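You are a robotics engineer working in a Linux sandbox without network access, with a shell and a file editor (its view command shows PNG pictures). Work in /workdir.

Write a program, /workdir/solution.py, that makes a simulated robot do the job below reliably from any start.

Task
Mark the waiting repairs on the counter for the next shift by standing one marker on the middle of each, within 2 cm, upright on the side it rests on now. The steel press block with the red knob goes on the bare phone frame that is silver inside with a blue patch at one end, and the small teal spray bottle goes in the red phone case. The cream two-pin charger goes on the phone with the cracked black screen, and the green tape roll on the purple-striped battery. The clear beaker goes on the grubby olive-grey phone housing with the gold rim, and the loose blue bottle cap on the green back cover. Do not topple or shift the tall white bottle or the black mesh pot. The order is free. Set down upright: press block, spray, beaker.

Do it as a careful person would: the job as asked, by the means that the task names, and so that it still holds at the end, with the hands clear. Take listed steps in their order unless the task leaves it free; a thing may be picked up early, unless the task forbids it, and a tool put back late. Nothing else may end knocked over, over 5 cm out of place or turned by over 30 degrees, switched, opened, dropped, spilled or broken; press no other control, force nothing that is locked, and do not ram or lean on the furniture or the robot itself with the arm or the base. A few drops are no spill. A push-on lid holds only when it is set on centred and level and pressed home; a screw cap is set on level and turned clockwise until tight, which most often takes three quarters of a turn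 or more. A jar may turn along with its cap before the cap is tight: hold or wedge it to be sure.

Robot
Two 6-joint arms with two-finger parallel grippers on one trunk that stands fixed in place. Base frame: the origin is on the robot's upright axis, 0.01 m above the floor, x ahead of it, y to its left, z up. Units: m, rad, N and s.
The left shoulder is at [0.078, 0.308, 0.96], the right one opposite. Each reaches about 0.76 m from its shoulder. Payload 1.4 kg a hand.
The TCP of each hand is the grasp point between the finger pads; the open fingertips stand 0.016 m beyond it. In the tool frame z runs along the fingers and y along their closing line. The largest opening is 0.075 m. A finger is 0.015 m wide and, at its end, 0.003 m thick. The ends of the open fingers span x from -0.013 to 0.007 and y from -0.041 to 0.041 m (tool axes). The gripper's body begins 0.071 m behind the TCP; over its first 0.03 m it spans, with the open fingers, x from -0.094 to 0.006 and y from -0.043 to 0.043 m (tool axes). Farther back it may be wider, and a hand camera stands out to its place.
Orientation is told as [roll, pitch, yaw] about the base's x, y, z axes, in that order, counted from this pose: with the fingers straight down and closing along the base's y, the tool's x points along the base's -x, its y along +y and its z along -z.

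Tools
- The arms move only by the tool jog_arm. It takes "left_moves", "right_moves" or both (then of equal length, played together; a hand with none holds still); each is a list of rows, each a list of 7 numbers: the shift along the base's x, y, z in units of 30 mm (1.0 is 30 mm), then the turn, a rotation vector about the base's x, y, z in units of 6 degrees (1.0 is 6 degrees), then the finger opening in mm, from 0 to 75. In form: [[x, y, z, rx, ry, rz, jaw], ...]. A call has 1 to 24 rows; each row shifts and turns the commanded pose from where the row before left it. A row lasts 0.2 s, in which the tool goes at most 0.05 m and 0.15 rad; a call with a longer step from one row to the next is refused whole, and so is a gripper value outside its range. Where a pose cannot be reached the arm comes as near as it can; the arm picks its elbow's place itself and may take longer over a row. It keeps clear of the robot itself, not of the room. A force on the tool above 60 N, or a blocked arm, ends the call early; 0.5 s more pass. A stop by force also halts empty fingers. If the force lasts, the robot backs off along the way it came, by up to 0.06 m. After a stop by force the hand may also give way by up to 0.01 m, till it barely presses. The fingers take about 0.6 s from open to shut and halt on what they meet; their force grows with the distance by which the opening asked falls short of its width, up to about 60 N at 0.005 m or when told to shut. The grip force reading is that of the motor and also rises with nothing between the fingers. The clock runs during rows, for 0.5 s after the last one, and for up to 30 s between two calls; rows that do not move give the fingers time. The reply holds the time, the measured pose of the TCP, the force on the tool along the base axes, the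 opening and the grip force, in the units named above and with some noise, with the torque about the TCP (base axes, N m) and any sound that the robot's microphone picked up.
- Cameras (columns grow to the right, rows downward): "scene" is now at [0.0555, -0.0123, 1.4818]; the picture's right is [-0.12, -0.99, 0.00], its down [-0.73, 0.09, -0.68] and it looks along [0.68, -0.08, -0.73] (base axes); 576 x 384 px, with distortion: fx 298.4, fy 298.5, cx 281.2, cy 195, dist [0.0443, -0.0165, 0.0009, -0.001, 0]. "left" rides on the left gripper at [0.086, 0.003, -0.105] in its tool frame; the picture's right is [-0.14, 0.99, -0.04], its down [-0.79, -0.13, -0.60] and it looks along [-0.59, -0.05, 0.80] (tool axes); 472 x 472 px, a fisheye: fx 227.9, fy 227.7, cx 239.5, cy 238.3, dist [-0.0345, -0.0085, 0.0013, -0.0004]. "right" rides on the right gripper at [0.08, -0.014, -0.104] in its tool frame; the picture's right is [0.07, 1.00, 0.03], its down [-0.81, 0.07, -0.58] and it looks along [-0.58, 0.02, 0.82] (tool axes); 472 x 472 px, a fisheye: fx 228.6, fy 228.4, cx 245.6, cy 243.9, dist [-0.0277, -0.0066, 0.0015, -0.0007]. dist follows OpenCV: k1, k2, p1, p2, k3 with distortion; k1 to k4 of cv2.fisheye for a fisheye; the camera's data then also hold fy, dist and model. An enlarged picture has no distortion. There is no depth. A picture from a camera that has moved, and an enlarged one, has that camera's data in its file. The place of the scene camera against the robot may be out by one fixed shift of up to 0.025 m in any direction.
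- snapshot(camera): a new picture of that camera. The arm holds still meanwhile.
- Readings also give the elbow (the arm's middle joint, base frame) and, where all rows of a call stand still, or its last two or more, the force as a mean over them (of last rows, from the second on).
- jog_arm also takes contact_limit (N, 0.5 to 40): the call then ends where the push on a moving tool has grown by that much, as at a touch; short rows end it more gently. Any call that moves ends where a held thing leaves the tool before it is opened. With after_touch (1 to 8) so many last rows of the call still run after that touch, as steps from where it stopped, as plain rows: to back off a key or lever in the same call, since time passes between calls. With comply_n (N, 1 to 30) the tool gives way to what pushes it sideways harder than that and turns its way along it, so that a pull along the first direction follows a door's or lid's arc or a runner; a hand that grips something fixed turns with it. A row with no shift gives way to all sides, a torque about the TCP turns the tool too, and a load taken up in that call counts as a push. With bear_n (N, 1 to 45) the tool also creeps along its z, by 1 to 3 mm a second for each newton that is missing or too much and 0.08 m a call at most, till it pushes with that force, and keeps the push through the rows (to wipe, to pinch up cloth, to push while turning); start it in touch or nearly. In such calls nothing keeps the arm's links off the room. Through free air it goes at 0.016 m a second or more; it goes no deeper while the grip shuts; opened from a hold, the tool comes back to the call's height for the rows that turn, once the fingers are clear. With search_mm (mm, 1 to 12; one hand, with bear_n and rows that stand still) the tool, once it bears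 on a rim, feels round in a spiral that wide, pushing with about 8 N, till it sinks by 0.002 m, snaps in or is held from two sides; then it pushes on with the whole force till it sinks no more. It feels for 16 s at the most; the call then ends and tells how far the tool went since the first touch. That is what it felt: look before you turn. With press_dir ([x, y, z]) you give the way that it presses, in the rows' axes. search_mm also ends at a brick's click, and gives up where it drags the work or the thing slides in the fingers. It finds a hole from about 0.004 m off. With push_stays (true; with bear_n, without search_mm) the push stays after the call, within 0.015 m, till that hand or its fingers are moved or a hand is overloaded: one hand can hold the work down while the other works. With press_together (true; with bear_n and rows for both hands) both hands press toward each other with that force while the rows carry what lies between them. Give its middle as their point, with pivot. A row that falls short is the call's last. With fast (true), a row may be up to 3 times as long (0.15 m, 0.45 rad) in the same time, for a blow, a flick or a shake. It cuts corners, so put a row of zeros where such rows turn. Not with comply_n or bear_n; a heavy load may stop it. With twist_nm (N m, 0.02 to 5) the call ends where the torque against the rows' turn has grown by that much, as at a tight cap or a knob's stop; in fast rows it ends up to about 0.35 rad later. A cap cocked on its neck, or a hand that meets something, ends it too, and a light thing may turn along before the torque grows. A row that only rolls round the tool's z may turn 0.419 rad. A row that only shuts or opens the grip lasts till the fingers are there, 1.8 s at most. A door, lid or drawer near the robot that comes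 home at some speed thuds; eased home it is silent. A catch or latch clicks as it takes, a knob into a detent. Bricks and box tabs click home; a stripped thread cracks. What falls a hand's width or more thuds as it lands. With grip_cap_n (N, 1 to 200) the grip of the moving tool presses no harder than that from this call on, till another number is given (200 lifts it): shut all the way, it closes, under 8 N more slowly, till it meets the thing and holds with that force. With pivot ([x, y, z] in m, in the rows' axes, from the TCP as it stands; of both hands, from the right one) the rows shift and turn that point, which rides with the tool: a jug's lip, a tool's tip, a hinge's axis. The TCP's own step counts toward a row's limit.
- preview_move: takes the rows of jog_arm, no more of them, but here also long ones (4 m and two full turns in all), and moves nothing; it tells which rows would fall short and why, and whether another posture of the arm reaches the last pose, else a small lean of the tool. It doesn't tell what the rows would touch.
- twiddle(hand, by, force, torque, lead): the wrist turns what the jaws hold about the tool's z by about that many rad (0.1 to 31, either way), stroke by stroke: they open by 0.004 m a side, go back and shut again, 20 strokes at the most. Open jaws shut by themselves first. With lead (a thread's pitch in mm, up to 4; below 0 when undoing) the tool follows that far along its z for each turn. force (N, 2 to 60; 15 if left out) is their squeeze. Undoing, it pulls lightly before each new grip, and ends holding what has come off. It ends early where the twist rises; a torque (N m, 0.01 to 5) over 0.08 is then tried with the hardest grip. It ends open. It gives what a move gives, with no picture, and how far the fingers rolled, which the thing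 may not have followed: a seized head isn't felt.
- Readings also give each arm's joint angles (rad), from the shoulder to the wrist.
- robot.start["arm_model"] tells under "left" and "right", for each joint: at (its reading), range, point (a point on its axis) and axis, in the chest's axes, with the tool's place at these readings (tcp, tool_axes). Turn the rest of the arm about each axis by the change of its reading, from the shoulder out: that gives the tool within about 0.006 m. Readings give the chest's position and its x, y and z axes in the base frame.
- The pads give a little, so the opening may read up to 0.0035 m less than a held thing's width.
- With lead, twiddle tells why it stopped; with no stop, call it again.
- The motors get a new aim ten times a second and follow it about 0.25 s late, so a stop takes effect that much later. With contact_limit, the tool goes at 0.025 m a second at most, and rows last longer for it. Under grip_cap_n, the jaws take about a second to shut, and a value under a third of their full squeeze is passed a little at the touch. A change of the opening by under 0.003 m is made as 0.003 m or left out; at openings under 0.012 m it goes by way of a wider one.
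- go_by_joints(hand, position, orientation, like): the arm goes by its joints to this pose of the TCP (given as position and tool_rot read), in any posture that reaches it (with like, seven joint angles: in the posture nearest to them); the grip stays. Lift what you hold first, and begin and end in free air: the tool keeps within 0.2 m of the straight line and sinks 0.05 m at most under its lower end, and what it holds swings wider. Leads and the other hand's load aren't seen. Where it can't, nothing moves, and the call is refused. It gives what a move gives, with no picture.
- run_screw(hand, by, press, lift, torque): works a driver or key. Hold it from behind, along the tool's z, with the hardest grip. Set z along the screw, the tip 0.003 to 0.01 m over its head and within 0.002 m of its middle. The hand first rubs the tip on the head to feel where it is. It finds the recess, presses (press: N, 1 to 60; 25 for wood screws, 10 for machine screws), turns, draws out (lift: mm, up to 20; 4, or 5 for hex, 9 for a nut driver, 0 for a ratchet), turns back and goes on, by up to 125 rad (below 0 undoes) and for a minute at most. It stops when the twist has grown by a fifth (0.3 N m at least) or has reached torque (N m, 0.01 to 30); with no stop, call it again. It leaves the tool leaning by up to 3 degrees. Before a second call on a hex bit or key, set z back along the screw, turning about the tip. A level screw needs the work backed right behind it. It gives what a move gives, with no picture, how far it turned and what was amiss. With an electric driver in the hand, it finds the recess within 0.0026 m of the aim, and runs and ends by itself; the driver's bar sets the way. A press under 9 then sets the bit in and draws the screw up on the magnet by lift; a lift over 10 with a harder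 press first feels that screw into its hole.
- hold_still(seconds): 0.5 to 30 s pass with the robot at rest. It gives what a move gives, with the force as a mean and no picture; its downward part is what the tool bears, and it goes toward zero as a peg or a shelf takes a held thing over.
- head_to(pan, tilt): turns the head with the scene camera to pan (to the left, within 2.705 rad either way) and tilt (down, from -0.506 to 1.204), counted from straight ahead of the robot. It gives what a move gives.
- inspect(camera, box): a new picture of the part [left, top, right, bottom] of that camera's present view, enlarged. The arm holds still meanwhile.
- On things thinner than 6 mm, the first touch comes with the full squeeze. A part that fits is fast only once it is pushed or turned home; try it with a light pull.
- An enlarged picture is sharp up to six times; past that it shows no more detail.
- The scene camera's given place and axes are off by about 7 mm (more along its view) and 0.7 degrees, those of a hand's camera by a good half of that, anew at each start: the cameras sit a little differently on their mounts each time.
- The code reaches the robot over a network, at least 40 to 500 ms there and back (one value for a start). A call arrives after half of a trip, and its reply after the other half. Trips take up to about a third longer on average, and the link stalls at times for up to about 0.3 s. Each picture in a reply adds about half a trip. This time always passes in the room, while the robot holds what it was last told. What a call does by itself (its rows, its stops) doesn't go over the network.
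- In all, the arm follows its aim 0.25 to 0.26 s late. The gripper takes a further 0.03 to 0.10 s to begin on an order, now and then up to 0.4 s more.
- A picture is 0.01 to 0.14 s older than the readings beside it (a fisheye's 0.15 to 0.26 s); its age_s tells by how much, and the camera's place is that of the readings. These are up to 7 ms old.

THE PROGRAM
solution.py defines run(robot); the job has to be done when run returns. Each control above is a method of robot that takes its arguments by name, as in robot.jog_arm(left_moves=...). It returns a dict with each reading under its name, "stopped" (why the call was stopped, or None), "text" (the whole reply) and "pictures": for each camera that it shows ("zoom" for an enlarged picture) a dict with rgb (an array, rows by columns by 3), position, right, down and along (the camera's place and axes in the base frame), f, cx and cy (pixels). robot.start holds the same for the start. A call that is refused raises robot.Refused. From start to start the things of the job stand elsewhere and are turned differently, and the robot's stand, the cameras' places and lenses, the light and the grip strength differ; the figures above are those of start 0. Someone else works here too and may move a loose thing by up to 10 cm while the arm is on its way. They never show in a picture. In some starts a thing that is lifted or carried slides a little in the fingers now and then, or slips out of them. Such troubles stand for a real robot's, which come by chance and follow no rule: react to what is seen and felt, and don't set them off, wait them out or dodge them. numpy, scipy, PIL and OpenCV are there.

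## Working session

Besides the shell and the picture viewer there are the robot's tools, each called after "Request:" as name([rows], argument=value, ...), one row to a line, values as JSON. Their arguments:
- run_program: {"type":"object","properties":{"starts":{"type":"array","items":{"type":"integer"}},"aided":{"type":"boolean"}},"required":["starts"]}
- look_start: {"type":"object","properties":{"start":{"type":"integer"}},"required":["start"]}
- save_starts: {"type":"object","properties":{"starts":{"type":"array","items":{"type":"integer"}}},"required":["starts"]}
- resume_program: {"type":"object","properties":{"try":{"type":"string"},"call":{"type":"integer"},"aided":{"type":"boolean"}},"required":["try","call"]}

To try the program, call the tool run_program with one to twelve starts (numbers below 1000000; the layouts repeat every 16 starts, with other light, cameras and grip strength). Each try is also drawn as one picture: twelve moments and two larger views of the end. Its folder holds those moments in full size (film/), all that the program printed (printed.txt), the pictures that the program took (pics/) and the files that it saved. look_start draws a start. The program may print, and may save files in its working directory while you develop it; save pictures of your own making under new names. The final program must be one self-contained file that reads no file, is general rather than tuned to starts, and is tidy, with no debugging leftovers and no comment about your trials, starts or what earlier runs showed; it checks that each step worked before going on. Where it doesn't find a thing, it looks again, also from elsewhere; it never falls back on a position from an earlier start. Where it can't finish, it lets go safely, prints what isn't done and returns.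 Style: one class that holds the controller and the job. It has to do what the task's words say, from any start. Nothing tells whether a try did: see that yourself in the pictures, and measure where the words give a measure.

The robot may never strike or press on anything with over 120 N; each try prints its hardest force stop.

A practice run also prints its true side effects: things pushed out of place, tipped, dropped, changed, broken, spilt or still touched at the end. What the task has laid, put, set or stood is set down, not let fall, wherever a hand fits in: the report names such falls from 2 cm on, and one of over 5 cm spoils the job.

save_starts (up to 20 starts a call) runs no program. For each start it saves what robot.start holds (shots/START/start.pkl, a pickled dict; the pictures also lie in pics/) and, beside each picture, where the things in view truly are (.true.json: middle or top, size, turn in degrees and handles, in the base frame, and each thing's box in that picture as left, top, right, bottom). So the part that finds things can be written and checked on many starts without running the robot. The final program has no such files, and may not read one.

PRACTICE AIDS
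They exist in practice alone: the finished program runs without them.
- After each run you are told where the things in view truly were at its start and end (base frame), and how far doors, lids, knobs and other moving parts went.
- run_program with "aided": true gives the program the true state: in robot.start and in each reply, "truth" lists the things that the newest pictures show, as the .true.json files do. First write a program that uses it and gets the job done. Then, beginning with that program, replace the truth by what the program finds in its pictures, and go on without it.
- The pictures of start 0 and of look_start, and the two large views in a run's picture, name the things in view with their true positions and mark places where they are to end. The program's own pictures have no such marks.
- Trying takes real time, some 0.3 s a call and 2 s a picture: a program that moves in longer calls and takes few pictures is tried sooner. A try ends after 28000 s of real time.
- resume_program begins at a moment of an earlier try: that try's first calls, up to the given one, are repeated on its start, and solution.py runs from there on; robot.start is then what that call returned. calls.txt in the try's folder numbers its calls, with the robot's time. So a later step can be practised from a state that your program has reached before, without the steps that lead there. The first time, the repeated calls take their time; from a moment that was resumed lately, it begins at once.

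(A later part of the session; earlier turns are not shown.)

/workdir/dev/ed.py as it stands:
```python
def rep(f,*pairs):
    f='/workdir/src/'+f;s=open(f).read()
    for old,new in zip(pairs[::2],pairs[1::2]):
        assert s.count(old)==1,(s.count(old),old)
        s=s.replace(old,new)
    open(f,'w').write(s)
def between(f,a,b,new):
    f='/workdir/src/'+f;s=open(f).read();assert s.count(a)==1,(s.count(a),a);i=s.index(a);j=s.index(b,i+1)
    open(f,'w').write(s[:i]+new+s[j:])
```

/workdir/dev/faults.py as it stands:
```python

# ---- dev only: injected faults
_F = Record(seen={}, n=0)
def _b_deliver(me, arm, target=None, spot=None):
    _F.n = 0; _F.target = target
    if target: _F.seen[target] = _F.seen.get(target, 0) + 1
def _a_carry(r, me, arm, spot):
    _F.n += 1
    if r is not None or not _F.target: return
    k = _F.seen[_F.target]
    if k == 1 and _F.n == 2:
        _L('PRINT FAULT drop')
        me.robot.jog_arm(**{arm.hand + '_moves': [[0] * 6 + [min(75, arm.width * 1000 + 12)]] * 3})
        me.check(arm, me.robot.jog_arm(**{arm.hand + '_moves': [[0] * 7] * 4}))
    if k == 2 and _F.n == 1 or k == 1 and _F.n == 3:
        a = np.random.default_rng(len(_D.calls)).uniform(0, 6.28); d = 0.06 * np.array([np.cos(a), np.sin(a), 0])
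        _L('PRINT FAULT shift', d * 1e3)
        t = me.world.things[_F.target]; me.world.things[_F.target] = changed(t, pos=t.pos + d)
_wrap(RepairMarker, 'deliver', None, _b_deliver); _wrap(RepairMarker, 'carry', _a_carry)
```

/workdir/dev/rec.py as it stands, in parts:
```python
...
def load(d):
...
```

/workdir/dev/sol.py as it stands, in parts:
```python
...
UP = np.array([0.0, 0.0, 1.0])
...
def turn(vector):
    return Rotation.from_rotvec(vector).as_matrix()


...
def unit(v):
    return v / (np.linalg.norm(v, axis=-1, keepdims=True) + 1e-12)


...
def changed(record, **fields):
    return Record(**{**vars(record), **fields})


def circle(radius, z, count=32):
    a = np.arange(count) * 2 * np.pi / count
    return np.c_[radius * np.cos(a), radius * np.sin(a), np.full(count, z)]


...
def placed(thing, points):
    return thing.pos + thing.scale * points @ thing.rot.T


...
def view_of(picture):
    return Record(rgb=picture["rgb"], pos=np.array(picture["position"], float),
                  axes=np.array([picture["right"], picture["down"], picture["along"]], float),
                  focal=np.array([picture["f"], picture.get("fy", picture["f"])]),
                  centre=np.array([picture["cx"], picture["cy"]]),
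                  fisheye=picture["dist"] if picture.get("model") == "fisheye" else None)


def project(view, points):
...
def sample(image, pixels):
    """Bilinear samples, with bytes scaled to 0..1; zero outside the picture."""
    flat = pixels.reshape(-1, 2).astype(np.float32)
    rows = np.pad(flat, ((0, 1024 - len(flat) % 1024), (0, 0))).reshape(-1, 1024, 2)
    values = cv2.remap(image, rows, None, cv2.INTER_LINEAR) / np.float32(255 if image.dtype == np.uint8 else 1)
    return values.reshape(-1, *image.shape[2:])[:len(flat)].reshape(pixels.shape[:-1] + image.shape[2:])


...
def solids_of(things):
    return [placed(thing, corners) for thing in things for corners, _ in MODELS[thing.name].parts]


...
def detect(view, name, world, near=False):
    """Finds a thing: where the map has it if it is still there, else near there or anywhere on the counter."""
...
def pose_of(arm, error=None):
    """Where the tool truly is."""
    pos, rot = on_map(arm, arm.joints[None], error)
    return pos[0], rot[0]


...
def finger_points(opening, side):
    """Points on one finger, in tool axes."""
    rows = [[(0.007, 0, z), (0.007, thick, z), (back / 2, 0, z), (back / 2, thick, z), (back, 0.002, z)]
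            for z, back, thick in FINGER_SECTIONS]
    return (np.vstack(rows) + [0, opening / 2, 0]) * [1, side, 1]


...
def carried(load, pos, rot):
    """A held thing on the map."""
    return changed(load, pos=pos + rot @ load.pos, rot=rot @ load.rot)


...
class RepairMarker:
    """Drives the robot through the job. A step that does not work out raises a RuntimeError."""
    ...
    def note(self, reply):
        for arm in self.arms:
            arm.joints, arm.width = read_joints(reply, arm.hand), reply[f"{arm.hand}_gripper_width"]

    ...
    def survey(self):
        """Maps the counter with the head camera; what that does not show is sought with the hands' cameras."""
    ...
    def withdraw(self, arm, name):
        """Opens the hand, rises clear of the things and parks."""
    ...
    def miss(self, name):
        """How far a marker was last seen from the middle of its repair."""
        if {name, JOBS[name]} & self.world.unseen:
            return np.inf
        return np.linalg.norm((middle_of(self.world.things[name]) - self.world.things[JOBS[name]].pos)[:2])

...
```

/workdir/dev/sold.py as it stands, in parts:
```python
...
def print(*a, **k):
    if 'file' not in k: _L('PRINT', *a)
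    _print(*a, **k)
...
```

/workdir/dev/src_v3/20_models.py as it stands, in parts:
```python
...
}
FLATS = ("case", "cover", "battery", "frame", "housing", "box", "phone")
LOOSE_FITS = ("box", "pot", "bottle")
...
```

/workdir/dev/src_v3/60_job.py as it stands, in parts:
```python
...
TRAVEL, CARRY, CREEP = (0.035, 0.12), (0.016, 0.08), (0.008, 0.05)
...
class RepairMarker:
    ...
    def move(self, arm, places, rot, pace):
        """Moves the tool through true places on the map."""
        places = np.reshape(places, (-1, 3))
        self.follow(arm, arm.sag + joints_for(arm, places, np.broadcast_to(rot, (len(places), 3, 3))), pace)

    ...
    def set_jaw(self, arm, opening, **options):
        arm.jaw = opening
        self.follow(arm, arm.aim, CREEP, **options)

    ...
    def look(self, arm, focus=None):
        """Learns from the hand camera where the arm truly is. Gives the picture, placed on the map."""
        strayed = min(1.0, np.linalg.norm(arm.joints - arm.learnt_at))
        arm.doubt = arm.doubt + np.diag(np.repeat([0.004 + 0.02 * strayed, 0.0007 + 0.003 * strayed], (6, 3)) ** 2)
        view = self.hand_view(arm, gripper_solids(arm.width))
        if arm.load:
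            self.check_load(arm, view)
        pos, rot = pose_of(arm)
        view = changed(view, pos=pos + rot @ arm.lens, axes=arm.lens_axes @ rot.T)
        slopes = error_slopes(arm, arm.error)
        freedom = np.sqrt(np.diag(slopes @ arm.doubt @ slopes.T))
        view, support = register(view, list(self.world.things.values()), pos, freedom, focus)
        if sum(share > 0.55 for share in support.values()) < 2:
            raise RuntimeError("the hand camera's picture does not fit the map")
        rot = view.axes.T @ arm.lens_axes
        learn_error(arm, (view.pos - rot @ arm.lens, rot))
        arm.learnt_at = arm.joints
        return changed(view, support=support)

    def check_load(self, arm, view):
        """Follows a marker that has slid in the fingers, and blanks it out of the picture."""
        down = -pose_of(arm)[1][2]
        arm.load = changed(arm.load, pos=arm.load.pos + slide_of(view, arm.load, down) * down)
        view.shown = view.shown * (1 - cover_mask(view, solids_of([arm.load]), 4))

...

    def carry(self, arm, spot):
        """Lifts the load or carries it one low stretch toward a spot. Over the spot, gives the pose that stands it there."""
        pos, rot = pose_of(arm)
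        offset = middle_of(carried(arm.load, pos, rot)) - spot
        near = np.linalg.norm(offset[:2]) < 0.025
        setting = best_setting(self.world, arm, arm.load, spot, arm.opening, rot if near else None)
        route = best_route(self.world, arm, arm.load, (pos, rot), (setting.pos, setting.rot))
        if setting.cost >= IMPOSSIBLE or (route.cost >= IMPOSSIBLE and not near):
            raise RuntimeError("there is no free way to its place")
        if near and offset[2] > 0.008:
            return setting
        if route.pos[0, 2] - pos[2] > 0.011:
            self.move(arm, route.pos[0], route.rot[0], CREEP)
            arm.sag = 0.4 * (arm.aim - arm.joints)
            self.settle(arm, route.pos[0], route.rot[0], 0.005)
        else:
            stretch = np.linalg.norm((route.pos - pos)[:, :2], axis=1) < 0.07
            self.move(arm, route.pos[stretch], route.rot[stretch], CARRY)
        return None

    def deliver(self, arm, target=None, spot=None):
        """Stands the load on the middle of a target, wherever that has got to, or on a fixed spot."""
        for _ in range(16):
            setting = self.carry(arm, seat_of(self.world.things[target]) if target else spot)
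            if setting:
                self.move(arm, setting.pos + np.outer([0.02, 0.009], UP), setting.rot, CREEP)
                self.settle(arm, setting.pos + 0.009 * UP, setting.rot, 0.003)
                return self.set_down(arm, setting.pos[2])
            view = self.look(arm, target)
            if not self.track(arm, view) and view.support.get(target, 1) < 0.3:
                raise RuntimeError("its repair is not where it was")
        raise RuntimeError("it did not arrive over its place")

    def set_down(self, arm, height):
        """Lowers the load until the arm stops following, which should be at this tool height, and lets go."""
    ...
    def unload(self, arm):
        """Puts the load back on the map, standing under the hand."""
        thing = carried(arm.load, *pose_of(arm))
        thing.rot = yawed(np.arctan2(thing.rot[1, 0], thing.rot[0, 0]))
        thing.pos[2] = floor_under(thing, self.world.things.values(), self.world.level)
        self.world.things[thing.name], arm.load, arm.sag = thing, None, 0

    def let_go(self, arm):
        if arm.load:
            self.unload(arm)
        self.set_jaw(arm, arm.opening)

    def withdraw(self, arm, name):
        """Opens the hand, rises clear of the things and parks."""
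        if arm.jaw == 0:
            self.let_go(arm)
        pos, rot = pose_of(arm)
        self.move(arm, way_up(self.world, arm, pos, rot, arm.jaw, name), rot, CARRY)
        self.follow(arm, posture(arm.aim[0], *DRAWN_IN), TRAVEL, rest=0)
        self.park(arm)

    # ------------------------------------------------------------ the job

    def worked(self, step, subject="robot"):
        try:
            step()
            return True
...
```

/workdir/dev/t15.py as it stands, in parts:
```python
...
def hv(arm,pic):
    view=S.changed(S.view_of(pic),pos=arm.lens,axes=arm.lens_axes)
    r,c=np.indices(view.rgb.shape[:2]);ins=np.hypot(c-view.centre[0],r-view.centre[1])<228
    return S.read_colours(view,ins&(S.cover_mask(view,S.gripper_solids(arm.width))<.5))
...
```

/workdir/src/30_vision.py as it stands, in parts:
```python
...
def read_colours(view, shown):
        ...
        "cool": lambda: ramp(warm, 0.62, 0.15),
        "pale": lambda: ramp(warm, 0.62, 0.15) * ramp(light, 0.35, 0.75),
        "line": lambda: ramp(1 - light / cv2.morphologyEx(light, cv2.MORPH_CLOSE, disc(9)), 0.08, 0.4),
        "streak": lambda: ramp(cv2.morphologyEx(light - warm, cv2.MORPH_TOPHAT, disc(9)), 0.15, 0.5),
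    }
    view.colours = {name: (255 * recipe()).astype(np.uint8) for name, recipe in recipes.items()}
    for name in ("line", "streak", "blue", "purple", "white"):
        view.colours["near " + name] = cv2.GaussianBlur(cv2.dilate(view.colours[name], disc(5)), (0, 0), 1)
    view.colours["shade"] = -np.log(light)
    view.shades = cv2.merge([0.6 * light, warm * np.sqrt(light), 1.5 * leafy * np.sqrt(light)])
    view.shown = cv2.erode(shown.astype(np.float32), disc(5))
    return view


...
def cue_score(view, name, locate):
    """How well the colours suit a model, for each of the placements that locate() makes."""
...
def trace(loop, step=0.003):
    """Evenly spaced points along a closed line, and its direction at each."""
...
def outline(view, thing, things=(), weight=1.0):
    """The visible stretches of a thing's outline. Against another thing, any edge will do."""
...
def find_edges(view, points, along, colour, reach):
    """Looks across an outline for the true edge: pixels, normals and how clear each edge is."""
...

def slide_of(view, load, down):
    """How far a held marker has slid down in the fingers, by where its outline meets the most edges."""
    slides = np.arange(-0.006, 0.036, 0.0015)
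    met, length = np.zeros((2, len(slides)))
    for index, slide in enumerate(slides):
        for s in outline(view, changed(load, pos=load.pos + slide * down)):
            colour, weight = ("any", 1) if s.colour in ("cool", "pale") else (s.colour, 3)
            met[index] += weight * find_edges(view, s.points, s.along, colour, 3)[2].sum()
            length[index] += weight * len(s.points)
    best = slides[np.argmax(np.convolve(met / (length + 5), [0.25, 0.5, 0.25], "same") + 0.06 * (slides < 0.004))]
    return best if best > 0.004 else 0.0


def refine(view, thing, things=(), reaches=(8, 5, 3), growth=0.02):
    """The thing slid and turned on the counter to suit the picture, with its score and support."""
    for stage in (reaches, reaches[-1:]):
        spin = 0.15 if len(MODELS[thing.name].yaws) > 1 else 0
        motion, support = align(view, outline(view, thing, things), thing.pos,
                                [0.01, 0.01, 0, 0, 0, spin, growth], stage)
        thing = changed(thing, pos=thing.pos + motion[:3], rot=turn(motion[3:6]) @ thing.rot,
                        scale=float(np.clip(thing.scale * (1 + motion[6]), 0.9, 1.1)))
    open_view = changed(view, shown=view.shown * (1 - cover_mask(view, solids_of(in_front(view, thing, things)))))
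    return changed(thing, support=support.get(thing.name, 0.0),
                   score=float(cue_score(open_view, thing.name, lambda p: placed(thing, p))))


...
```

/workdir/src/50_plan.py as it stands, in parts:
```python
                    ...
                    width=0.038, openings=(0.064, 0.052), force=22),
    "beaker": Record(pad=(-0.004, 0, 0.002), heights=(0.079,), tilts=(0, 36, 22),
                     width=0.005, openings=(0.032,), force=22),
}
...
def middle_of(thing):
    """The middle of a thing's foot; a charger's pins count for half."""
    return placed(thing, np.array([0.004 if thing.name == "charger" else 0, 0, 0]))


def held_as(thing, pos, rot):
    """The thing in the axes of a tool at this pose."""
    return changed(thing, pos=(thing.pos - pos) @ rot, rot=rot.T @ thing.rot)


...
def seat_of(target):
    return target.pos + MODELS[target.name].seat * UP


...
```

```bash
cd /workdir && python - <<'E'
import re,glob,numpy as np
R=[]
for f in glob.glob('runs/018*/printed.txt'):
    for l in open(f):
        if l.startswith('T '):
            p=l.split(); d={p[i]:float(p[i+1]) for i in range(0,20,2)}
            if 'STUCK' in l: print(f,l.strip())
            if d['lean2']==0: R.append(d)
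print(len(R))
for H in (0.079,0.087):
  for F in (9,14,22):
    r=[d for d in R if d['H']==H and d['F']==F]
    g=np.array([d['g'] for d in r]); le=np.array([d['lean'] for d in r]); s=np.array([d['slid'] for d in r]); w=np.array([d['w'] for d in r])
    print(H,F,len(r),'over',np.mean(g>F+8).round(2),'lean',le.mean().round(1),le.max(),'slid',s.mean().round(1),s.max(),'w',w.min(),w.mean().round(1),w.max(), 'off', max(d['off'] for d in r))
E
```

```text
runs/018_start74/printed.txt T 48 F 9 H 0.079 tilt 19 w 16.3 g 8.3 lean 12 slid 10 off 10.3 lean2 13 STUCK
runs/018_start10/printed.txt T 38 F 22 H 0.079 tilt 14 w 6.3 g 30.3 lean 7 slid 1 off 12.2 lean2 8 STUCK
runs/018_start10/printed.txt T 44 F 22 H 0.079 tilt 23 w 4.2 g 24.5 lean 7 slid 9 off 12.7 lean2 10 STUCK
276
0.079 9 46 over 0.13 lean 2.5 4.0 slid 2.3 6.0 w 4.4 6.1 9.7 off 4.2
0.079 14 43 over 0.14 lean 2.7 6.0 slid 2.1 6.0 w 4.2 6.2 8.9 off 2.9
0.079 22 97 over 0.19 lean 2.5 5.0 slid 2.1 9.0 w 4.4 5.8 15.1 off 3.2
0.087 9 24 over 0.0 lean 1.6 3.0 slid 2.0 5.0 w 4.0 5.3 6.4 off 1.7
0.087 14 24 over 0.0 lean 1.8 4.0 slid 2.5 6.0 w 4.6 5.2 8.4 off 5.5
0.087 22 42 over 0.02 lean 1.9 4.0 slid 2.5 8.0 w 3.9 5.1 6.4 off 4.2
```

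```bash
cd /workdir/dev && cat t14.py t15.py t18.py; ls loads | wc -l; du -sh ../runs; df -h /workdir | tail -1; nproc
```

```text
import sys,pickle,glob,os;sys.path.insert(0,'/workdir/dev')
import rec,numpy as np,sol as S,data as D
out=[]
for d in sys.argv[1:]:
    f=f'/workdir/dev/loads/{d}.pkl'
    if os.path.exists(f): continue
    start,calls,states,_=rec.load(d);out=[]
    for st in states:
        if st[0]!='look': continue
        arm=st[3][0]
        if not arm.load or st[1]>=len(calls) or calls[st[1]][0]!='snapshot': continue
        r=calls[st[1]][2];T=rec.truth_at(start,calls,st[1]+1)
        tt=[t for t in r.get('truth') or [] if D.truth([t]).get(arm.load.name)] if r.get('truth') else []
        case=[t for t in start.get('truth') or [] if t['name']=='phone case']+[t for c in calls[:16] for t in c[2].get('truth') or [] if t['name']=='phone case']
        foot=(tt[0]['foot_top_z'][0]-case[0]['foot_top_z'][0]) if tt else np.nan
        out.append((d,st[1],arm,r['pictures'][arm.hand],st[2]['world'].level,foot,tt[0].get('tilt') if tt else None))
    pickle.dump(out,open(f,'wb'));print(d,len(out))
import sys,pickle,glob,os;sys.path.insert(0,'/workdir/dev')
import rec,numpy as np,sol as S,data as D
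import cv2
L=[x for f in sorted(glob.glob('/workdir/dev/loads/*.pkl')) for x in pickle.load(open(f,'rb'))]
def hv(arm,pic):
    view=S.changed(S.view_of(pic),pos=arm.lens,axes=arm.lens_axes)
    r,c=np.indices(view.rgb.shape[:2]);ins=np.hypot(c-view.centre[0],r-view.centre[1])<228
    return S.read_colours(view,ins&(S.cover_mask(view,S.gripper_solids(arm.width))<.5))
if __name__=='__main__':
  im=np.full((660,1560,3),255,np.uint8);rng=np.random.default_rng(0);names=list(S.JOBS)
  sl=np.arange(-0.03,0.031,0.002)
  for d,n,arm,pic,level,foot,tilt in L:
    view=hv(arm,pic);p,R=S.pose_of(arm);ld=arm.load;true=S.carried(ld,p,R).pos[2]-level-foot
    if np.isnan(true): true=0
    cs=[];su=[]
    for s in sl:
        l=S.changed(ld,pos=ld.pos-s*R[2])
        cs.append(S.cue_score(view,l.name,lambda q:S.placed(l,q)))
        m,sup=S.align(view,S.outline(view,l),np.array(S.GRIPS[l.name].pad),[.0004,.0004,.0004,.005,.01,.005,0],(5,3))
        su.append(sup.get(l.name,0))
    k=names.index(ld.name);x=(sl-true)*1e3
    col=rng.integers(0,200,3).tolist();cv2.putText(im,ld.name,(260*k+5,15),0,.5,0);cv2.line(im,(260*k+130,0),(260*k+130,660),(200,200,200))
    for j,y in enumerate((cs,su,np.add(cs,su)/2)): cv2.polylines(im,[np.c_[260*k+130+4*np.clip(x,-31,31),220*j+210-200*np.clip(y,0,1)].astype(np.int32)],False,col,1,cv2.LINE_AA)
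  cv2.imwrite('/workdir/dev/v.png',im)
from t15 import *
import collections,time
res=collections.defaultdict(list);t=time.time()
for d,n,arm,pic,level,foot,tilt in L:
    view=hv(arm,pic);p,R=S.pose_of(arm);ld=arm.load;true=S.carried(ld,p,R).pos[2]-level-foot
    for s in (0,.008,.014,.024):
        if s and true>.008: continue
        res[ld.name,s].append(round(1e3*(S.slide_of(view,S.changed(ld,pos=ld.pos+s*R[2]),-R[2])-s-true)))
for k in sorted(res): print(k,*res[k])
print((time.time()-t)/len(L)/4)
10
7.5G	../runs
/dev/vda        252G  9.0G   73G  12% /
2
```

```bash
cd /workdir/dev && python t14.py $(cd ../runs; ls -d 015* 016*) | tr '\n' ' '; cat > t19.py <<'E'
from t15 import *
seen={}
for d,n,arm,pic,level,foot,tilt in L:
    if arm.load.name=='spray' and d not in seen:
        v=S.changed(S.view_of(pic),pos=arm.lens,axes=arm.lens_axes); ld=arm.load
        e=(arm.lens-ld.pos)@ld.rot; a=np.arctan2(e[1],e[0])+np.linspace(-1,1,25); z=np.arange(0.12,-0.02,-0.001)
        P=np.stack(np.broadcast_arrays(0.019*np.cos(a),0.019*np.sin(a),z[:,None]),-1)
        im=(255*S.sample(v.rgb,S.project(v,S.placed(ld,P)))).astype(np.uint8); im[::10,:2]=255
        seen[d]=im
cv2.imwrite('v.png',cv2.resize(np.hstack(list(seen.values()))[...,::-1],None,fx=2.5,fy=2.5))
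E
python t19.py
```

```text
015_start32 22 015_start34 21 015_start35 22 015_start38 23 015_start39 22 015_start40 20 015_start49 21 015_start52 22 016_start64 64 016_start67 26 016_start71 30 016_start74 20 
```

View /workdir/dev/v.png

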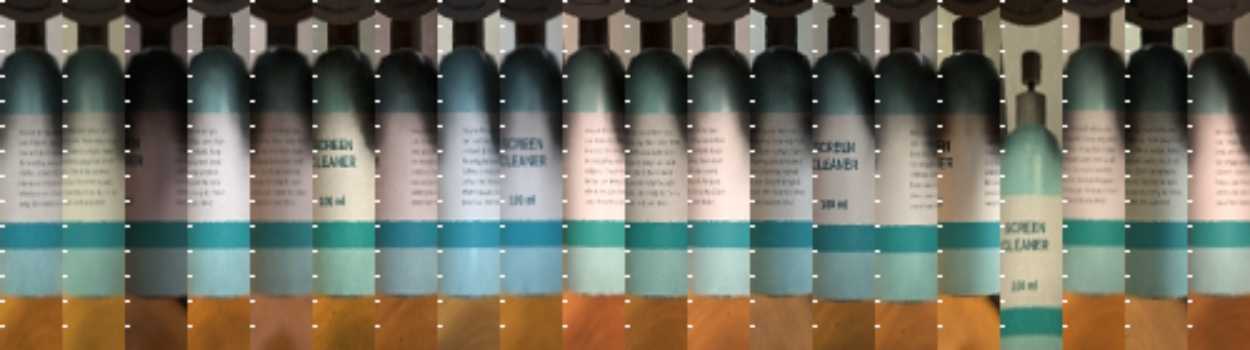

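```bash
cd /workdir/dev && cat ed.py | head -20 && python - <<'E'
from ed import *
between('30_vision.py','def slide_of(','def refine(','''def edge_share(view, load):
    """How much of the outline of a marker in the hand, and of its label, lies on edges in the picture."""
    stretches = outline(view, load)
    for ring in LABEL_EDGES.get(load.name, ()):
        points, along = trace(placed(load, ring), 0.0015)
        facing = (unit(points - points.mean(0)) * unit(view.pos - points)).sum(1) > 0.3
        stretches.append(Record(points=points[facing], along=along[facing], colour="teal"))
    met, length = 0, 5
    for s in stretches:
        colour, weight = ("any", 1) if s.colour in ("cool", "pale") else (s.colour, 3)
        met += weight * find_edges(view, s.points, s.along, colour, 3)[2].sum()
        length += weight * len(s.points)
    return met / length


def slide_of(view, load, down, most):
    """How far a held marker has slid down in the fingers."""
    slides = np.arange(-0.006, max(most, 0) + 0.003, 0.0015)
    shares = [edge_share(view, changed(load, pos=load.pos + slide * down)) for slide in slides]
    best = slides[np.argmax(np.convolve(shares, [0.25, 0.5, 0.25], "same") + 0.06 * (slides < 0.004))]
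    return best if best > 0.004 else 0.0


''')
rep('20_models.py','FLATS = (','LABEL_EDGES = {"spray": (circle(0.019, 0.031)[::-1], circle(0.019, 0.075))}\nFLATS = (')
E
grep -n "def refine" -B3 ../src/30_vision.py; sh mk.sh; cat > t20.py <<'E'
from t15 import *
im=np.full((520,1560,3),255,np.uint8);rng=np.random.default_rng(0);names=list(S.JOBS)
sl=np.arange(-0.042,0.043,0.0015)
for d,n,arm,pic,level,foot,tilt in L:
    ld=arm.load
    if ld.name not in sys.argv[1:]: continue
    view=hv(arm,pic);p,R=S.pose_of(arm);true=S.carried(ld,p,R).pos[2]-level-foot
    if np.isnan(true): continue
    y=np.convolve([S.edge_share(view,S.changed(ld,pos=ld.pos-(s+true)*R[2])) for s in sl],[.25,.5,.25],'same')
    k=names.index(ld.name);x0,y0=520*(k%3),260*(k//3)
    if abs(sl[y.argmax()])>0.006: print(d,n,ld.name,f'true {true*1e3:.0f} err {sl[y.argmax()]*1e3:.0f} {y.max():.2f} {y[abs(sl)<.006].max():.2f}',tilt)
    col=(0,0,255) if true>0.012 else rng.integers(60,200,3).tolist();cv2.putText(im,ld.name,(x0+5,y0+15),0,.5,0)
    cv2.polylines(im,[np.c_[x0+260+6e3*sl,y0+250-240*y].astype(np.int32)],False,col,1,cv2.LINE_AA)
cv2.imwrite('v.png',im)
E
time python t20.py spray beaker tape cap charger block
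```

```text
def rep(f,*pairs):
    f='/workdir/src/'+f;s=open(f).read()
    for old,new in zip(pairs[::2],pairs[1::2]):
        assert s.count(old)==1,(s.count(old),old)
        s=s.replace(old,new)
    open(f,'w').write(s)
def between(f,a,b,new):
    f='/workdir/src/'+f;s=open(f).read();assert s.count(a)==1,(s.count(a),a);i=s.index(a);j=s.index(b,i+1)
    open(f,'w').write(s[:i]+new+s[j:])
285-    return best if best > 0.004 else 0.0
286-
287-
288:def refine(view, thing, things=(), reaches=(8, 5, 3), growth=0.02):
009_start2 147 spray true 1 err 29 0.44 0.42 0
009_start2 149 spray true -5 err 6 0.53 0.43 1
009_start4 49 beaker true 8 err -7 0.44 0.36 3
009_start4 166 charger true 2 err -22 0.67 0.51 1
009_start6 151 spray true 1 err 29 0.43 0.32 1
009_start6 153 spray true -4 err 33 0.45 0.35 1
009_start7 195 charger true 1 err -24 0.66 0.64 1
009_start8 170 spray true 2 err 27 0.44 0.36 1
009_start8 172 spray true 0 err 30 0.42 0.39 1
011_start1 171 spray true 0 err 29 0.41 0.32 1
011_start1 173 spray true 7 err 41 0.43 0.35 0
011_start1 175 spray true 6 err 24 0.47 0.34 1
011_start9 155 spray true 1 err 29 0.43 0.29 0
011_start9 157 spray true -3 err 33 0.43 0.31 1
011_start9 159 spray true 2 err 29 0.43 0.31 2
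015_start32 160 spray true -1 err 30 0.41 0.37 1
015_start34 153 spray true -1 err 30 0.42 0.31 0
015_start34 155 spray true -0 err 29 0.40 0.32 0
015_start34 157 spray true 0 err 29 0.43 0.32 0
015_start34 159 spray true -1 err 30 0.41 0.33 0
015_start34 161 spray true 2 err 27 0.44 0.31 2
015_start35 148 spray true -0 err 30 0.46 0.33 0
015_start35 150 spray true -2 err 32 0.46 0.37 0
015_start35 152 spray true -2 err 32 0.46 0.38 0
015_start35 154 spray true 1 err 29 0.45 0.36 1
015_start35 156 spray true 1 err 30 0.45 0.37 0
015_start35 197 charger true 7 err -24 0.71 0.70 5
015_start38 172 spray true -0 err 30 0.42 0.33 0
015_start38 174 spray true -1 err 30 0.45 0.34 0
015_start38 176 spray true -2 err 32 0.43 0.39 0
015_start38 178 spray true 0 err 29 0.39 0.32 0
015_start39 167 spray true 2 err 27 0.39 0.35 0
015_start39 202 charger true 2 err -25 0.70 0.68 0
015_start40 178 spray true 2 err 29 0.42 0.35 0
015_start40 180 spray true 2 err 29 0.45 0.38 0
015_start40 182 spray true 1 err 30 0.45 0.38 0
015_start40 184 spray true 2 err 29 0.41 0.36 0
015_start49 173 spray true 9 err 23 0.44 0.43 1
015_start49 214 charger true 1 err -21 0.65 0.60 0
015_start52 222 spray true 1 err 29 0.33 0.32 0
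015_start52 224 spray true 2 err 27 0.38 0.33 1
015_start52 226 spray true 1 err 29 0.33 0.32 1
015_start52 266 charger true -1 err -21 0.68 0.64 0
016_start64 352 spray true 34 err 6 0.52 0.48 1
016_start64 356 spray true 34 err 6 0.46 0.45 2
016_start64 358 spray true 35 err 6 0.50 0.47 2
016_start64 360 spray true 34 err 6 0.53 0.47 1
016_start64 371 spray true -7 err 6 0.59 0.47 2
016_start64 373 spray true -6 err 6 0.60 0.55 2
016_start64 599 spray true 1 err 29 0.42 0.41 0
016_start64 691 spray true -0 err 30 0.43 0.41 0
016_start64 804 charger true 5 err -9 0.49 0.44 18
016_start64 983 block true 4 err -7 0.65 0.65 6
016_start71 259 spray true 1 err 29 0.31 0.29 0
016_start71 267 spray true 39 err 6 0.42 0.41 1
016_start71 303 spray true 1 err 30 0.31 0.28 1
016_start71 339 spray true 1 err 29 0.32 0.30 0
016_start71 341 spray true -0 err 30 0.35 0.29 0
016_start71 343 spray true 1 err 29 0.39 0.29 0
016_start71 345 spray true 1 err 29 0.34 0.30 0
016_start74 228 spray true 0 err 29 0.41 0.27 0
016_start74 558 block true 30 err -9 0.77 0.64 6
016_start74 562 block true 11 err -10 0.76 0.44 6
real	1m29.047s
user	1m29.154s
sys	0m0.876s
```

View /workdir/dev/v.png

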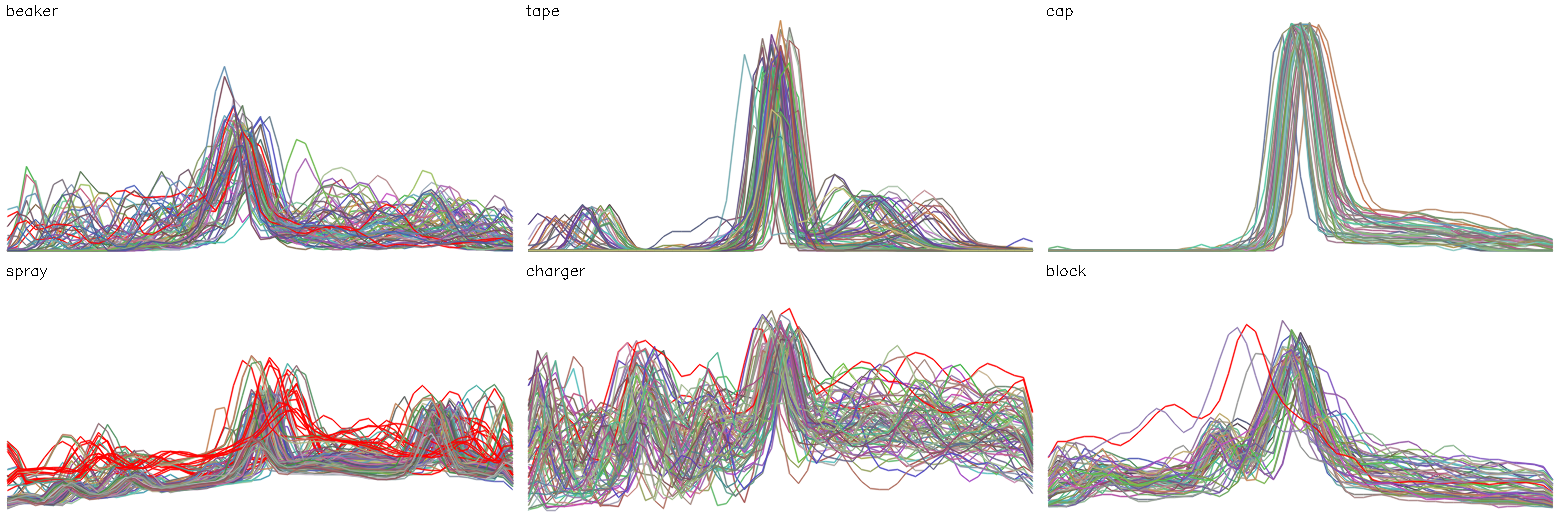

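```bash
cd /workdir/dev && python - <<'E'
from ed import *
rep('20_models.py','(circle(0.019, 0.031)[::-1], circle(0.019, 0.075))','(circle(0.019, 0.031), circle(0.019, 0.075)[::-1])')
rep('30_vision.py','    return met / length\n','    return met / length + 0.3 * (load.name == "charger") * cue_score(view, load.name, lambda p: placed(load, p))\n')
E
sh mk.sh; python t20.py spray charger
```

```text
009_start4 126 spray true -2 err 12 0.39 0.38 1
009_start4 166 charger true 2 err -22 0.82 0.55 1
009_start7 151 spray true 2 err 8 0.39 0.39 1
009_start7 195 charger true 1 err -24 0.75 0.68 1
009_start8 172 spray true 0 err 11 0.49 0.48 1
015_start39 202 charger true 2 err -25 0.77 0.74 0
015_start39 204 charger true -1 err 21 0.81 0.77 1
015_start49 173 spray true 9 err -7 0.50 0.43 1
015_start49 210 charger true 1 err -38 0.70 0.67 0
015_start49 212 charger true 2 err 23 0.67 0.64 1
015_start49 214 charger true 1 err -21 0.70 0.69 0
015_start52 220 spray true 2 err 8 0.38 0.35 0
015_start52 266 charger true -1 err -21 0.76 0.73 0
016_start64 501 spray true -3 err 12 0.46 0.46 0
016_start64 507 spray true -1 err 11 0.45 0.43 0
016_start64 511 spray true 1 err 9 0.46 0.38 0
016_start64 520 spray true 3 err 9 0.47 0.47 3
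016_start64 591 spray true -1 err 12 0.46 0.45 1
016_start64 595 spray true 1 err 11 0.42 0.38 1
016_start64 597 spray true -0 err 11 0.41 0.40 0
016_start64 599 spray true 1 err 9 0.45 0.39 0
016_start64 601 spray true 6 err 8 0.45 0.43 0
016_start64 603 spray true 3 err 11 0.47 0.46 2
016_start64 689 spray true -1 err 11 0.46 0.41 1
016_start64 691 spray true -0 err 11 0.51 0.38 0
016_start64 693 spray true 2 err 8 0.43 0.37 0
016_start71 259 spray true 1 err 9 0.36 0.36 0
016_start71 339 spray true 1 err 9 0.35 0.34 0
016_start71 343 spray true 1 err 9 0.42 0.34 0
016_start71 345 spray true 1 err 9 0.41 0.34 0
```

View /workdir/dev/v.png

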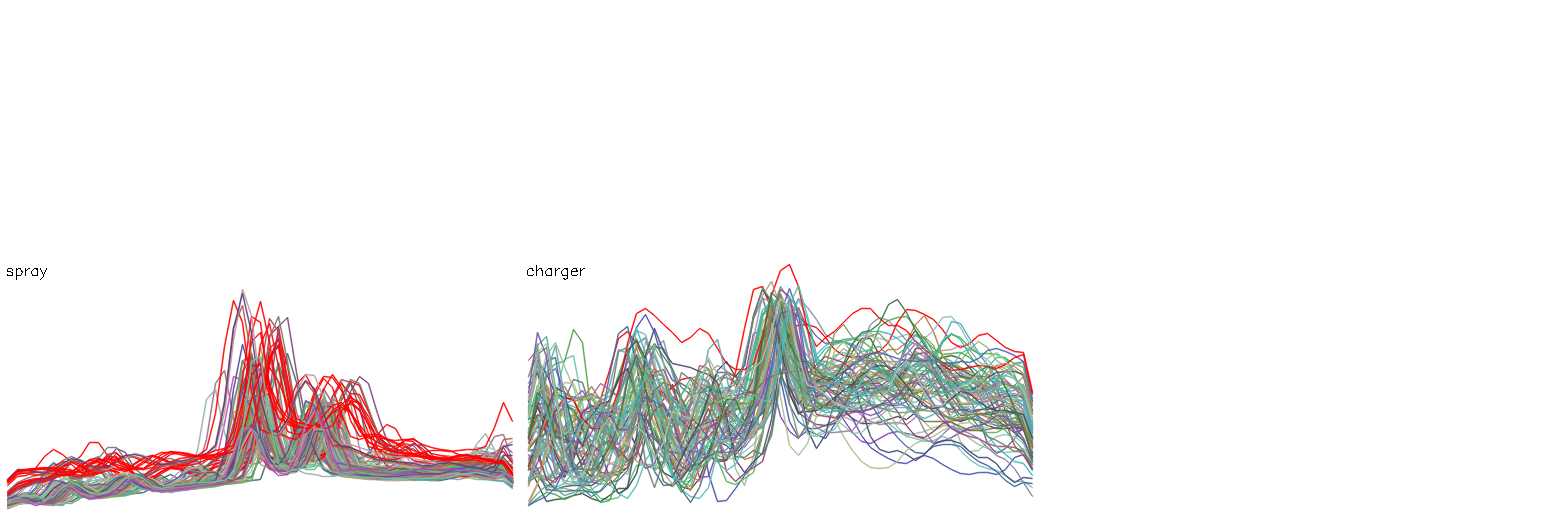

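```bash
cd /workdir/dev && python - <<'E'
from ed import *
rep('20_models.py','(circle(0.019, 0.031), circle(0.019, 0.075)[::-1])','(circle(0.019, 0.0205)[::-1], circle(0.019, 0.031), circle(0.019, 0.075)[::-1])')
rep('30_vision.py','    return met / length + 0.3 * (load.name == "charger") * cue_score(view, load.name, lambda p: placed(load, p))\n','    return met / length\n',
 'along=along[facing], colour="teal"','along=along[facing], colour="chill"',
 '    view.colours["shade"] = -np.log(light)\n','    view.colours.update(shade=-np.log(light), chill=-warm)\n')
E
sh mk.sh; python t20.py spray
```

```text
015_start49 173 spray true 9 err -7 0.57 0.33 1
016_start64 371 spray true -7 err 6 0.65 0.64 2
```

View /workdir/dev/v.png

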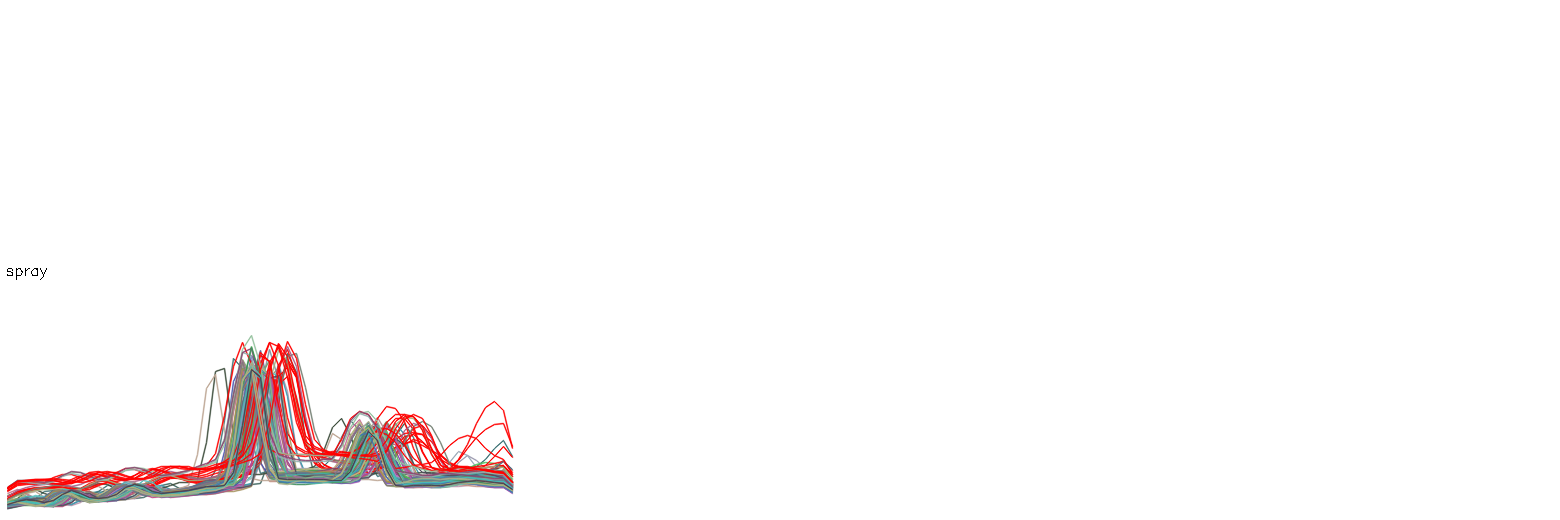

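```bash
cd /workdir && cat > solution.py <<'E'
import numpy as np
def run(robot):
    def go(rows, tag, **k):
        r=robot.jog_arm(left_moves=rows, **k)
        s=robot.snapshot(camera='left')
        t=[t for t in s['truth'] if t['name']=='lab beaker']
        print(tag, r['left_position'], t and (t[0]['centre'], t[0].get('tilt'), t[0].get('yaw')))
    Z=[[0,0,0,0,0,0,32]]*2
    def rock(ax):
        a=[0,0,0,*(0.5*np.array(ax)),32]; b=[0,0,0,*(-0.5*np.array(ax)),32]
        return [[float(x) for x in r] for r in [a]*2+[b]*4+[a]*2+Z]
    go(Z+Z,'open')
    for tag,ax in (('pitch',[0,1,0]),('roll',[1,0,0]),('yaw',[0,0,1.6])):
        go(rock(ax),tag)
        go([[0,0,0,0,0,0,22]]*3,'test'); robot.jog_arm(left_moves=Z)
E
```

```text
(no output)
```

Request:
resume_program(try="016_start64", call=49, aided=true)

```text
start 64: the program ran to its end; ended at 118 s after 17 calls; force stops 0; side effects: the hand isn't clear of beaker; picture: runs/019_start64/film.png
truly, at the start (base frame, m): display press block middle [0.553, 0.067, 0.815], turned -86.0 degrees; blue phone frame middle [0.637, 0.111, 0.794], turned -3.0 degrees; water bottle cap middle [0.474, -0.28, 0.798], turned -132.0 degrees; phone back cover middle [0.47, -0.368, 0.793], turned -95.0 degrees; insulating tape middle [0.607, -0.419, 0.8], turned 8.0 degrees; purple-striped phone battery middle [0.652, -0.242, 0.793], turned -10.0 degrees; phone charger middle [0.389, -0.275, 0.802], turned -91.0 degrees; cracked phone middle [0.489, -0.055, 0.795], turned -80.0 degrees; screen cleaner spray middle [0.446, 0.016, 0.852], turned 116.0 degrees; phone case middle [0.63, -0.079, 0.795], turned 1.0 degrees; lab beaker middle [0.473, 0.09, 0.838], turned -23.0 degrees; old phone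 housing middle [0.462, 0.248, 0.794], turned -17.0 degrees; distilled water bottle middle [0.803, -0.157, 0.878], turned -151.0 degrees; pen pot middle [0.574, 0.345, 0.842], turned 15.0 degrees; spray button middle [0.446, 0.016, 0.925], slid to -0.0 (shut 0.0, open 0.005); phone back cover middle [0.494, -0.183, 0.805], turned 82.0 degrees
truly, at the end (base frame, m): display press block middle [0.553, 0.067, 0.815], turned -86.0 degrees; blue phone frame middle [0.637, 0.111, 0.794], turned -3.0 degrees; water bottle cap middle [0.474, -0.28, 0.798], turned -132.0 degrees; phone back cover middle [0.47, -0.368, 0.793], turned -95.0 degrees; insulating tape middle [0.607, -0.419, 0.8], turned 8.0 degrees; purple-striped phone battery middle [0.652, -0.242, 0.793], turned -10.0 degrees; phone charger middle [0.389, -0.275, 0.802], turned -91.0 degrees; cracked phone middle [0.489, -0.055, 0.795], turned -80.0 degrees; screen cleaner spray middle [0.446, 0.016, 0.852], turned 116.0 degrees; phone case middle [0.63, -0.079, 0.795], turned 1.0 degrees; lab beaker middle [0.46, 0.249, 0.841], turned 5.0 degrees; old phone housing middle [0.462, 0.248, 0.794], turned -18.0 degrees; distilled water bottle middle [0.803, -0.157, 0.878], turned -151.0 degrees; pen pot middle [0.574, 0.345, 0.842], turned 15.0 degrees; dusting brush middle [0.518, 0.374, 0.702], turned 178.0 degrees; display packing pad middle [0.497, 0.141, 0.697], turned -76.0 degrees
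truly, parts that move: spray button slides from 0 (shut) to 5 (open) mm: -0 at the start, -0 to -0 on the way, -0 at the end
open [0.4647, 0.277, 0.8759] ([0.471, 0.232, 0.845], 4, 9.0)
pitch [0.4632, 0.2777, 0.8759] ([0.47, 0.233, 0.845], 4, 9.0)
test [0.4629, 0.2776, 0.8758] ([0.469, 0.237, 0.845], 4, 9.0)
roll [0.4628, 0.2767, 0.8742] ([0.459, 0.247, 0.841], 0, 4.0)
test [0.4627, 0.2771, 0.8741] ([0.459, 0.247, 0.841], 0, 4.0)
yaw [0.4631, 0.2774, 0.8747] ([0.459, 0.247, 0.841], 0, 4.0)
test [0.4631, 0.2776, 0.8749] ([0.46, 0.249, 0.841], 0, 5.0)
```

```bash
cd /workdir/dev && python - <<'E'
from ed import *
rep('50_plan.py','heights=(0.079,), tilts=(0, 36, 22),\n                     width=0.005, openings=(0.032,), force=22','heights=(0.085,), tilts=(0, 36, 22),\n                     width=0.005, openings=(0.032,), force=16')
rep('60_job.py',
'''        down = -pose_of(arm)[1][2]
        arm.load = changed(arm.load, pos=arm.load.pos + slide_of(view, arm.load, down) * down)
''','''        pos, rot = pose_of(arm)
        down = -rot[2]
        depths = np.vstack(solids_of([arm.load])) @ down
        to_tips = (finger_points(0, 1) @ down).max() - depths.min() - 0.005
        to_counter = pos[2] - depths.max() - self.world.level + 0.008
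        slide = slide_of(view, arm.load, down, min(to_tips, to_counter))
        arm.load = changed(arm.load, pos=arm.load.pos + slide * down)
''',
'''axis=1) < 0.07
''','''axis=1) < 0.055
''',
'''        for _ in range(16):
            setting = self.carry(arm, seat_of(self.world.things[target]) if target else spot)
''','''        taken = arm.load
        for step in range(20):
            spot = seat_of(self.world.things[target]) if target else spot
            offset = middle_of(carried(arm.load, *pose_of(arm))) - spot
            if np.linalg.norm(offset) < 0.009:
                return self.set_down(arm, pose_of(arm)[0][2] - offset[2])
            setting = self.carry(arm, spot, offset)
''',
'''    def carry(self, arm, spot):
        """Lifts the load or carries it one low stretch toward a spot. Over the spot, gives the pose that stands it there."""
        pos, rot = pose_of(arm)
        offset = middle_of(carried(arm.load, pos, rot)) - spot
''','''    def carry(self, arm, spot, offset):
        """Lifts the load or carries it one low stretch. Once over the spot, gives the pose that stands it there."""
        pos, rot = pose_of(arm)
''',
'''                raise RuntimeError("its repair is not where it was")
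''','''                raise RuntimeError("its repair is not where it was")
            if target and step == 0 and np.linalg.norm(arm.load.pos - taken.pos) > 0.015:
                raise RuntimeError("it slid in the fingers and needs a new grip")
''',
'''    def let_go(self, arm):
        if arm.load:
            self.unload(arm)
        self.set_jaw(arm, arm.opening)
''','''    def let_go(self, arm):
        load = arm.load
        if load:
            self.unload(arm)
        self.set_jaw(arm, arm.opening)
        if load and load.name == "beaker":
            self.rock_free(arm, load)

    def rock_free(self, arm, load):
        """Rocks the open hand for as long as a thin wall clings to the finger inside it."""
        closing = pose_of(arm)[1][:, 1]
        for axis in (np.cross(UP, closing), closing) * 2:
            thing = detect(self.look(arm), load.name, self.world, near=True)
            pos, rot = pose_of(arm)
            if not thing or abs(held_as(thing, pos, rot).pos[1]) < abs(load.pos[1]) + 0.009:
                return
            for angle in (0.1, -0.1, 0):
                self.move(arm, pos, turn(angle * axis) @ rot, CREEP)
''')
E
sed -i 's/def _a_carry(r, me, arm, spot):/def _a_carry(r, me, arm, *a):/' faults.py; sh mk.sh d; cat rec.py
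```

```text
import pickle,sys,glob,numpy as np
sys.path.insert(0,'/workdir/dev')
np.set_printoptions(precision=1,suppress=True,linewidth=220)
def load(d):
    f=open(f'/workdir/runs/{d}/rec.pkl','rb');start=pickle.load(f);calls=[];states=[];lags=[]
    while True:
        try: e=pickle.load(f)
        except Exception: break
        if e[0]=='state': states.append((e[1],*e[2]))
        elif e[0]=='lag': lags.append((e[1],*e[2]))
        else: calls.append(e)
    return start,calls,states,lags
class Fake:
    class Refused(Exception): pass
    def __init__(s,start,calls,at=0): s.start=start;s._c=calls;s._i=at
    def __getattr__(s,n):
        def call(**kw):
            name,k,r=s._c[s._i];assert name==n,(name,n,s._i);s._i+=1;return r
        return call
def me_at(S,start,calls,st):
    import copy
    kind,n,vars_,a,k=copy.deepcopy(st)
    me=S.RepairMarker(Fake(start,calls,n));blank=[vars(x) for x in me.arms];vars(me).update(vars_)
    for x,b in zip(me.arms,blank):
        for key in b: vars(x).setdefault(key,b[key])
    return me,a,k
def truth_at(start,calls,n):
    import data as D
    T={}
    for r in [start]+[c[2] for c in calls[:n]]:
        if isinstance(r,dict): T.update(D.truth([t for t in r.get('truth') or [] if 'yaw' in t and t['centre'][2]>0.77]))
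    return T
```

```bash
cd /workdir/dev && python - <<'E'
import rec,pickle,base64,zlib
start,calls,states,_=rec.load('016_start64')
st=[s for s in states if s[0]=='look' and s[1]==39][0]
b=base64.b64encode(zlib.compress(pickle.dumps(st[2]))).decode()
open('../solution.py','w').write(open('sol.py').read()+f'''
def run(robot):
    import pickle,base64,zlib
    me=RepairMarker.__new__(RepairMarker); vars(me).update(pickle.loads(zlib.decompress(base64.b64decode("{b}")))); me.robot=robot
    me.note(robot.start); arm=me.arms[0]; arm.aim=arm.joints
    me.let_go(arm); me.withdraw(arm,"beaker"); me.survey(); print(me.miss("beaker"))
''')
E
```

```text
(no output)
```

Request:
resume_program(try="016_start64", call=49, aided=true)

```text
start 64: the program crashed; ended at 104 s after 5 calls; force stops 0; side effects: beaker is still touched; picture: runs/020_start64/film.png
truly, at the start (base frame, m): display press block middle [0.553, 0.067, 0.815], turned -86.0 degrees; blue phone frame middle [0.637, 0.111, 0.794], turned -3.0 degrees; water bottle cap middle [0.474, -0.28, 0.798], turned -132.0 degrees; phone back cover middle [0.47, -0.368, 0.793], turned -95.0 degrees; insulating tape middle [0.607, -0.419, 0.8], turned 8.0 degrees; purple-striped phone battery middle [0.652, -0.242, 0.793], turned -10.0 degrees; phone charger middle [0.389, -0.275, 0.802], turned -91.0 degrees; cracked phone middle [0.489, -0.055, 0.795], turned -80.0 degrees; screen cleaner spray middle [0.446, 0.016, 0.852], turned 116.0 degrees; phone case middle [0.63, -0.079, 0.795], turned 1.0 degrees; lab beaker middle [0.473, 0.09, 0.838], turned -23.0 degrees; old phone housing middle [0.462, 0.248, 0.794], turned -17.0 degrees; distilled water bottle middle [0.803, -0.157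, 0.878], turned -151.0 degrees; pen pot middle [0.574, 0.345, 0.842], turned 15.0 degrees; spray button middle [0.446, 0.016, 0.925], slid to -0.0 (shut 0.0, open 0.005); phone back cover middle [0.494, -0.183, 0.805], turned 82.0 degrees
truly, at the end (base frame, m): display press block middle [0.553, 0.067, 0.815], turned -86.0 degrees; blue phone frame middle [0.637, 0.111, 0.794], turned -3.0 degrees; water bottle cap middle [0.474, -0.28, 0.798], turned -132.0 degrees; phone back cover middle [0.47, -0.368, 0.793], turned -95.0 degrees; insulating tape middle [0.607, -0.419, 0.8], turned 8.0 degrees; purple-striped phone battery middle [0.652, -0.242, 0.793], turned -10.0 degrees; phone charger middle [0.389, -0.275, 0.802], turned -91.0 degrees; cracked phone middle [0.489, -0.055, 0.795], turned -80.0 degrees; screen cleaner spray middle [0.446, 0.016, 0.852], turned 116.0 degrees; phone case middle [0.63, -0.079, 0.795], turned 1.0 degrees; lab beaker middle [0.214, 0.508, 0.978], turned 68.0 degrees; old phone housing middle [0.462, 0.248, 0.794], turned -17.0 degrees; distilled water bottle middle [0.803, -0.157, 0.878], turned -151.0 degrees; pen pot middle [0.574, 0.345, 0.842], turned 15.0 degrees; square brass spacer middle [0.173, 0.634, 0.793], turned -15.0 degrees; charging board middle [0.158, 0.661, 0.791], turned -35.0 degrees
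truly, parts that move: spray button slides from 0 (shut) to 5 (open) mm: -0 at the start, -0 to -0 on the way, -0 at the end
Traceback (most recent call last):
  File "solution.py", line 1355, in run
    me.let_go(arm); me.withdraw(arm,"beaker"); me.survey(); print(me.miss("beaker"))
                                               ~~~~~~~~~^^
  File "solution.py", line 1092, in survey
    world, view = self.world, self.head_view()
                              ~~~~~~~~~~~~~~^^
  File "solution.py", line 1065, in head_view
    scene = view_of(self.robot.start["pictures"]["scene"])
                    ~~~~~~~~~~~~~~~~~~~~~~~~~~~~^^^^^^^^^
KeyError: 'scene'
```

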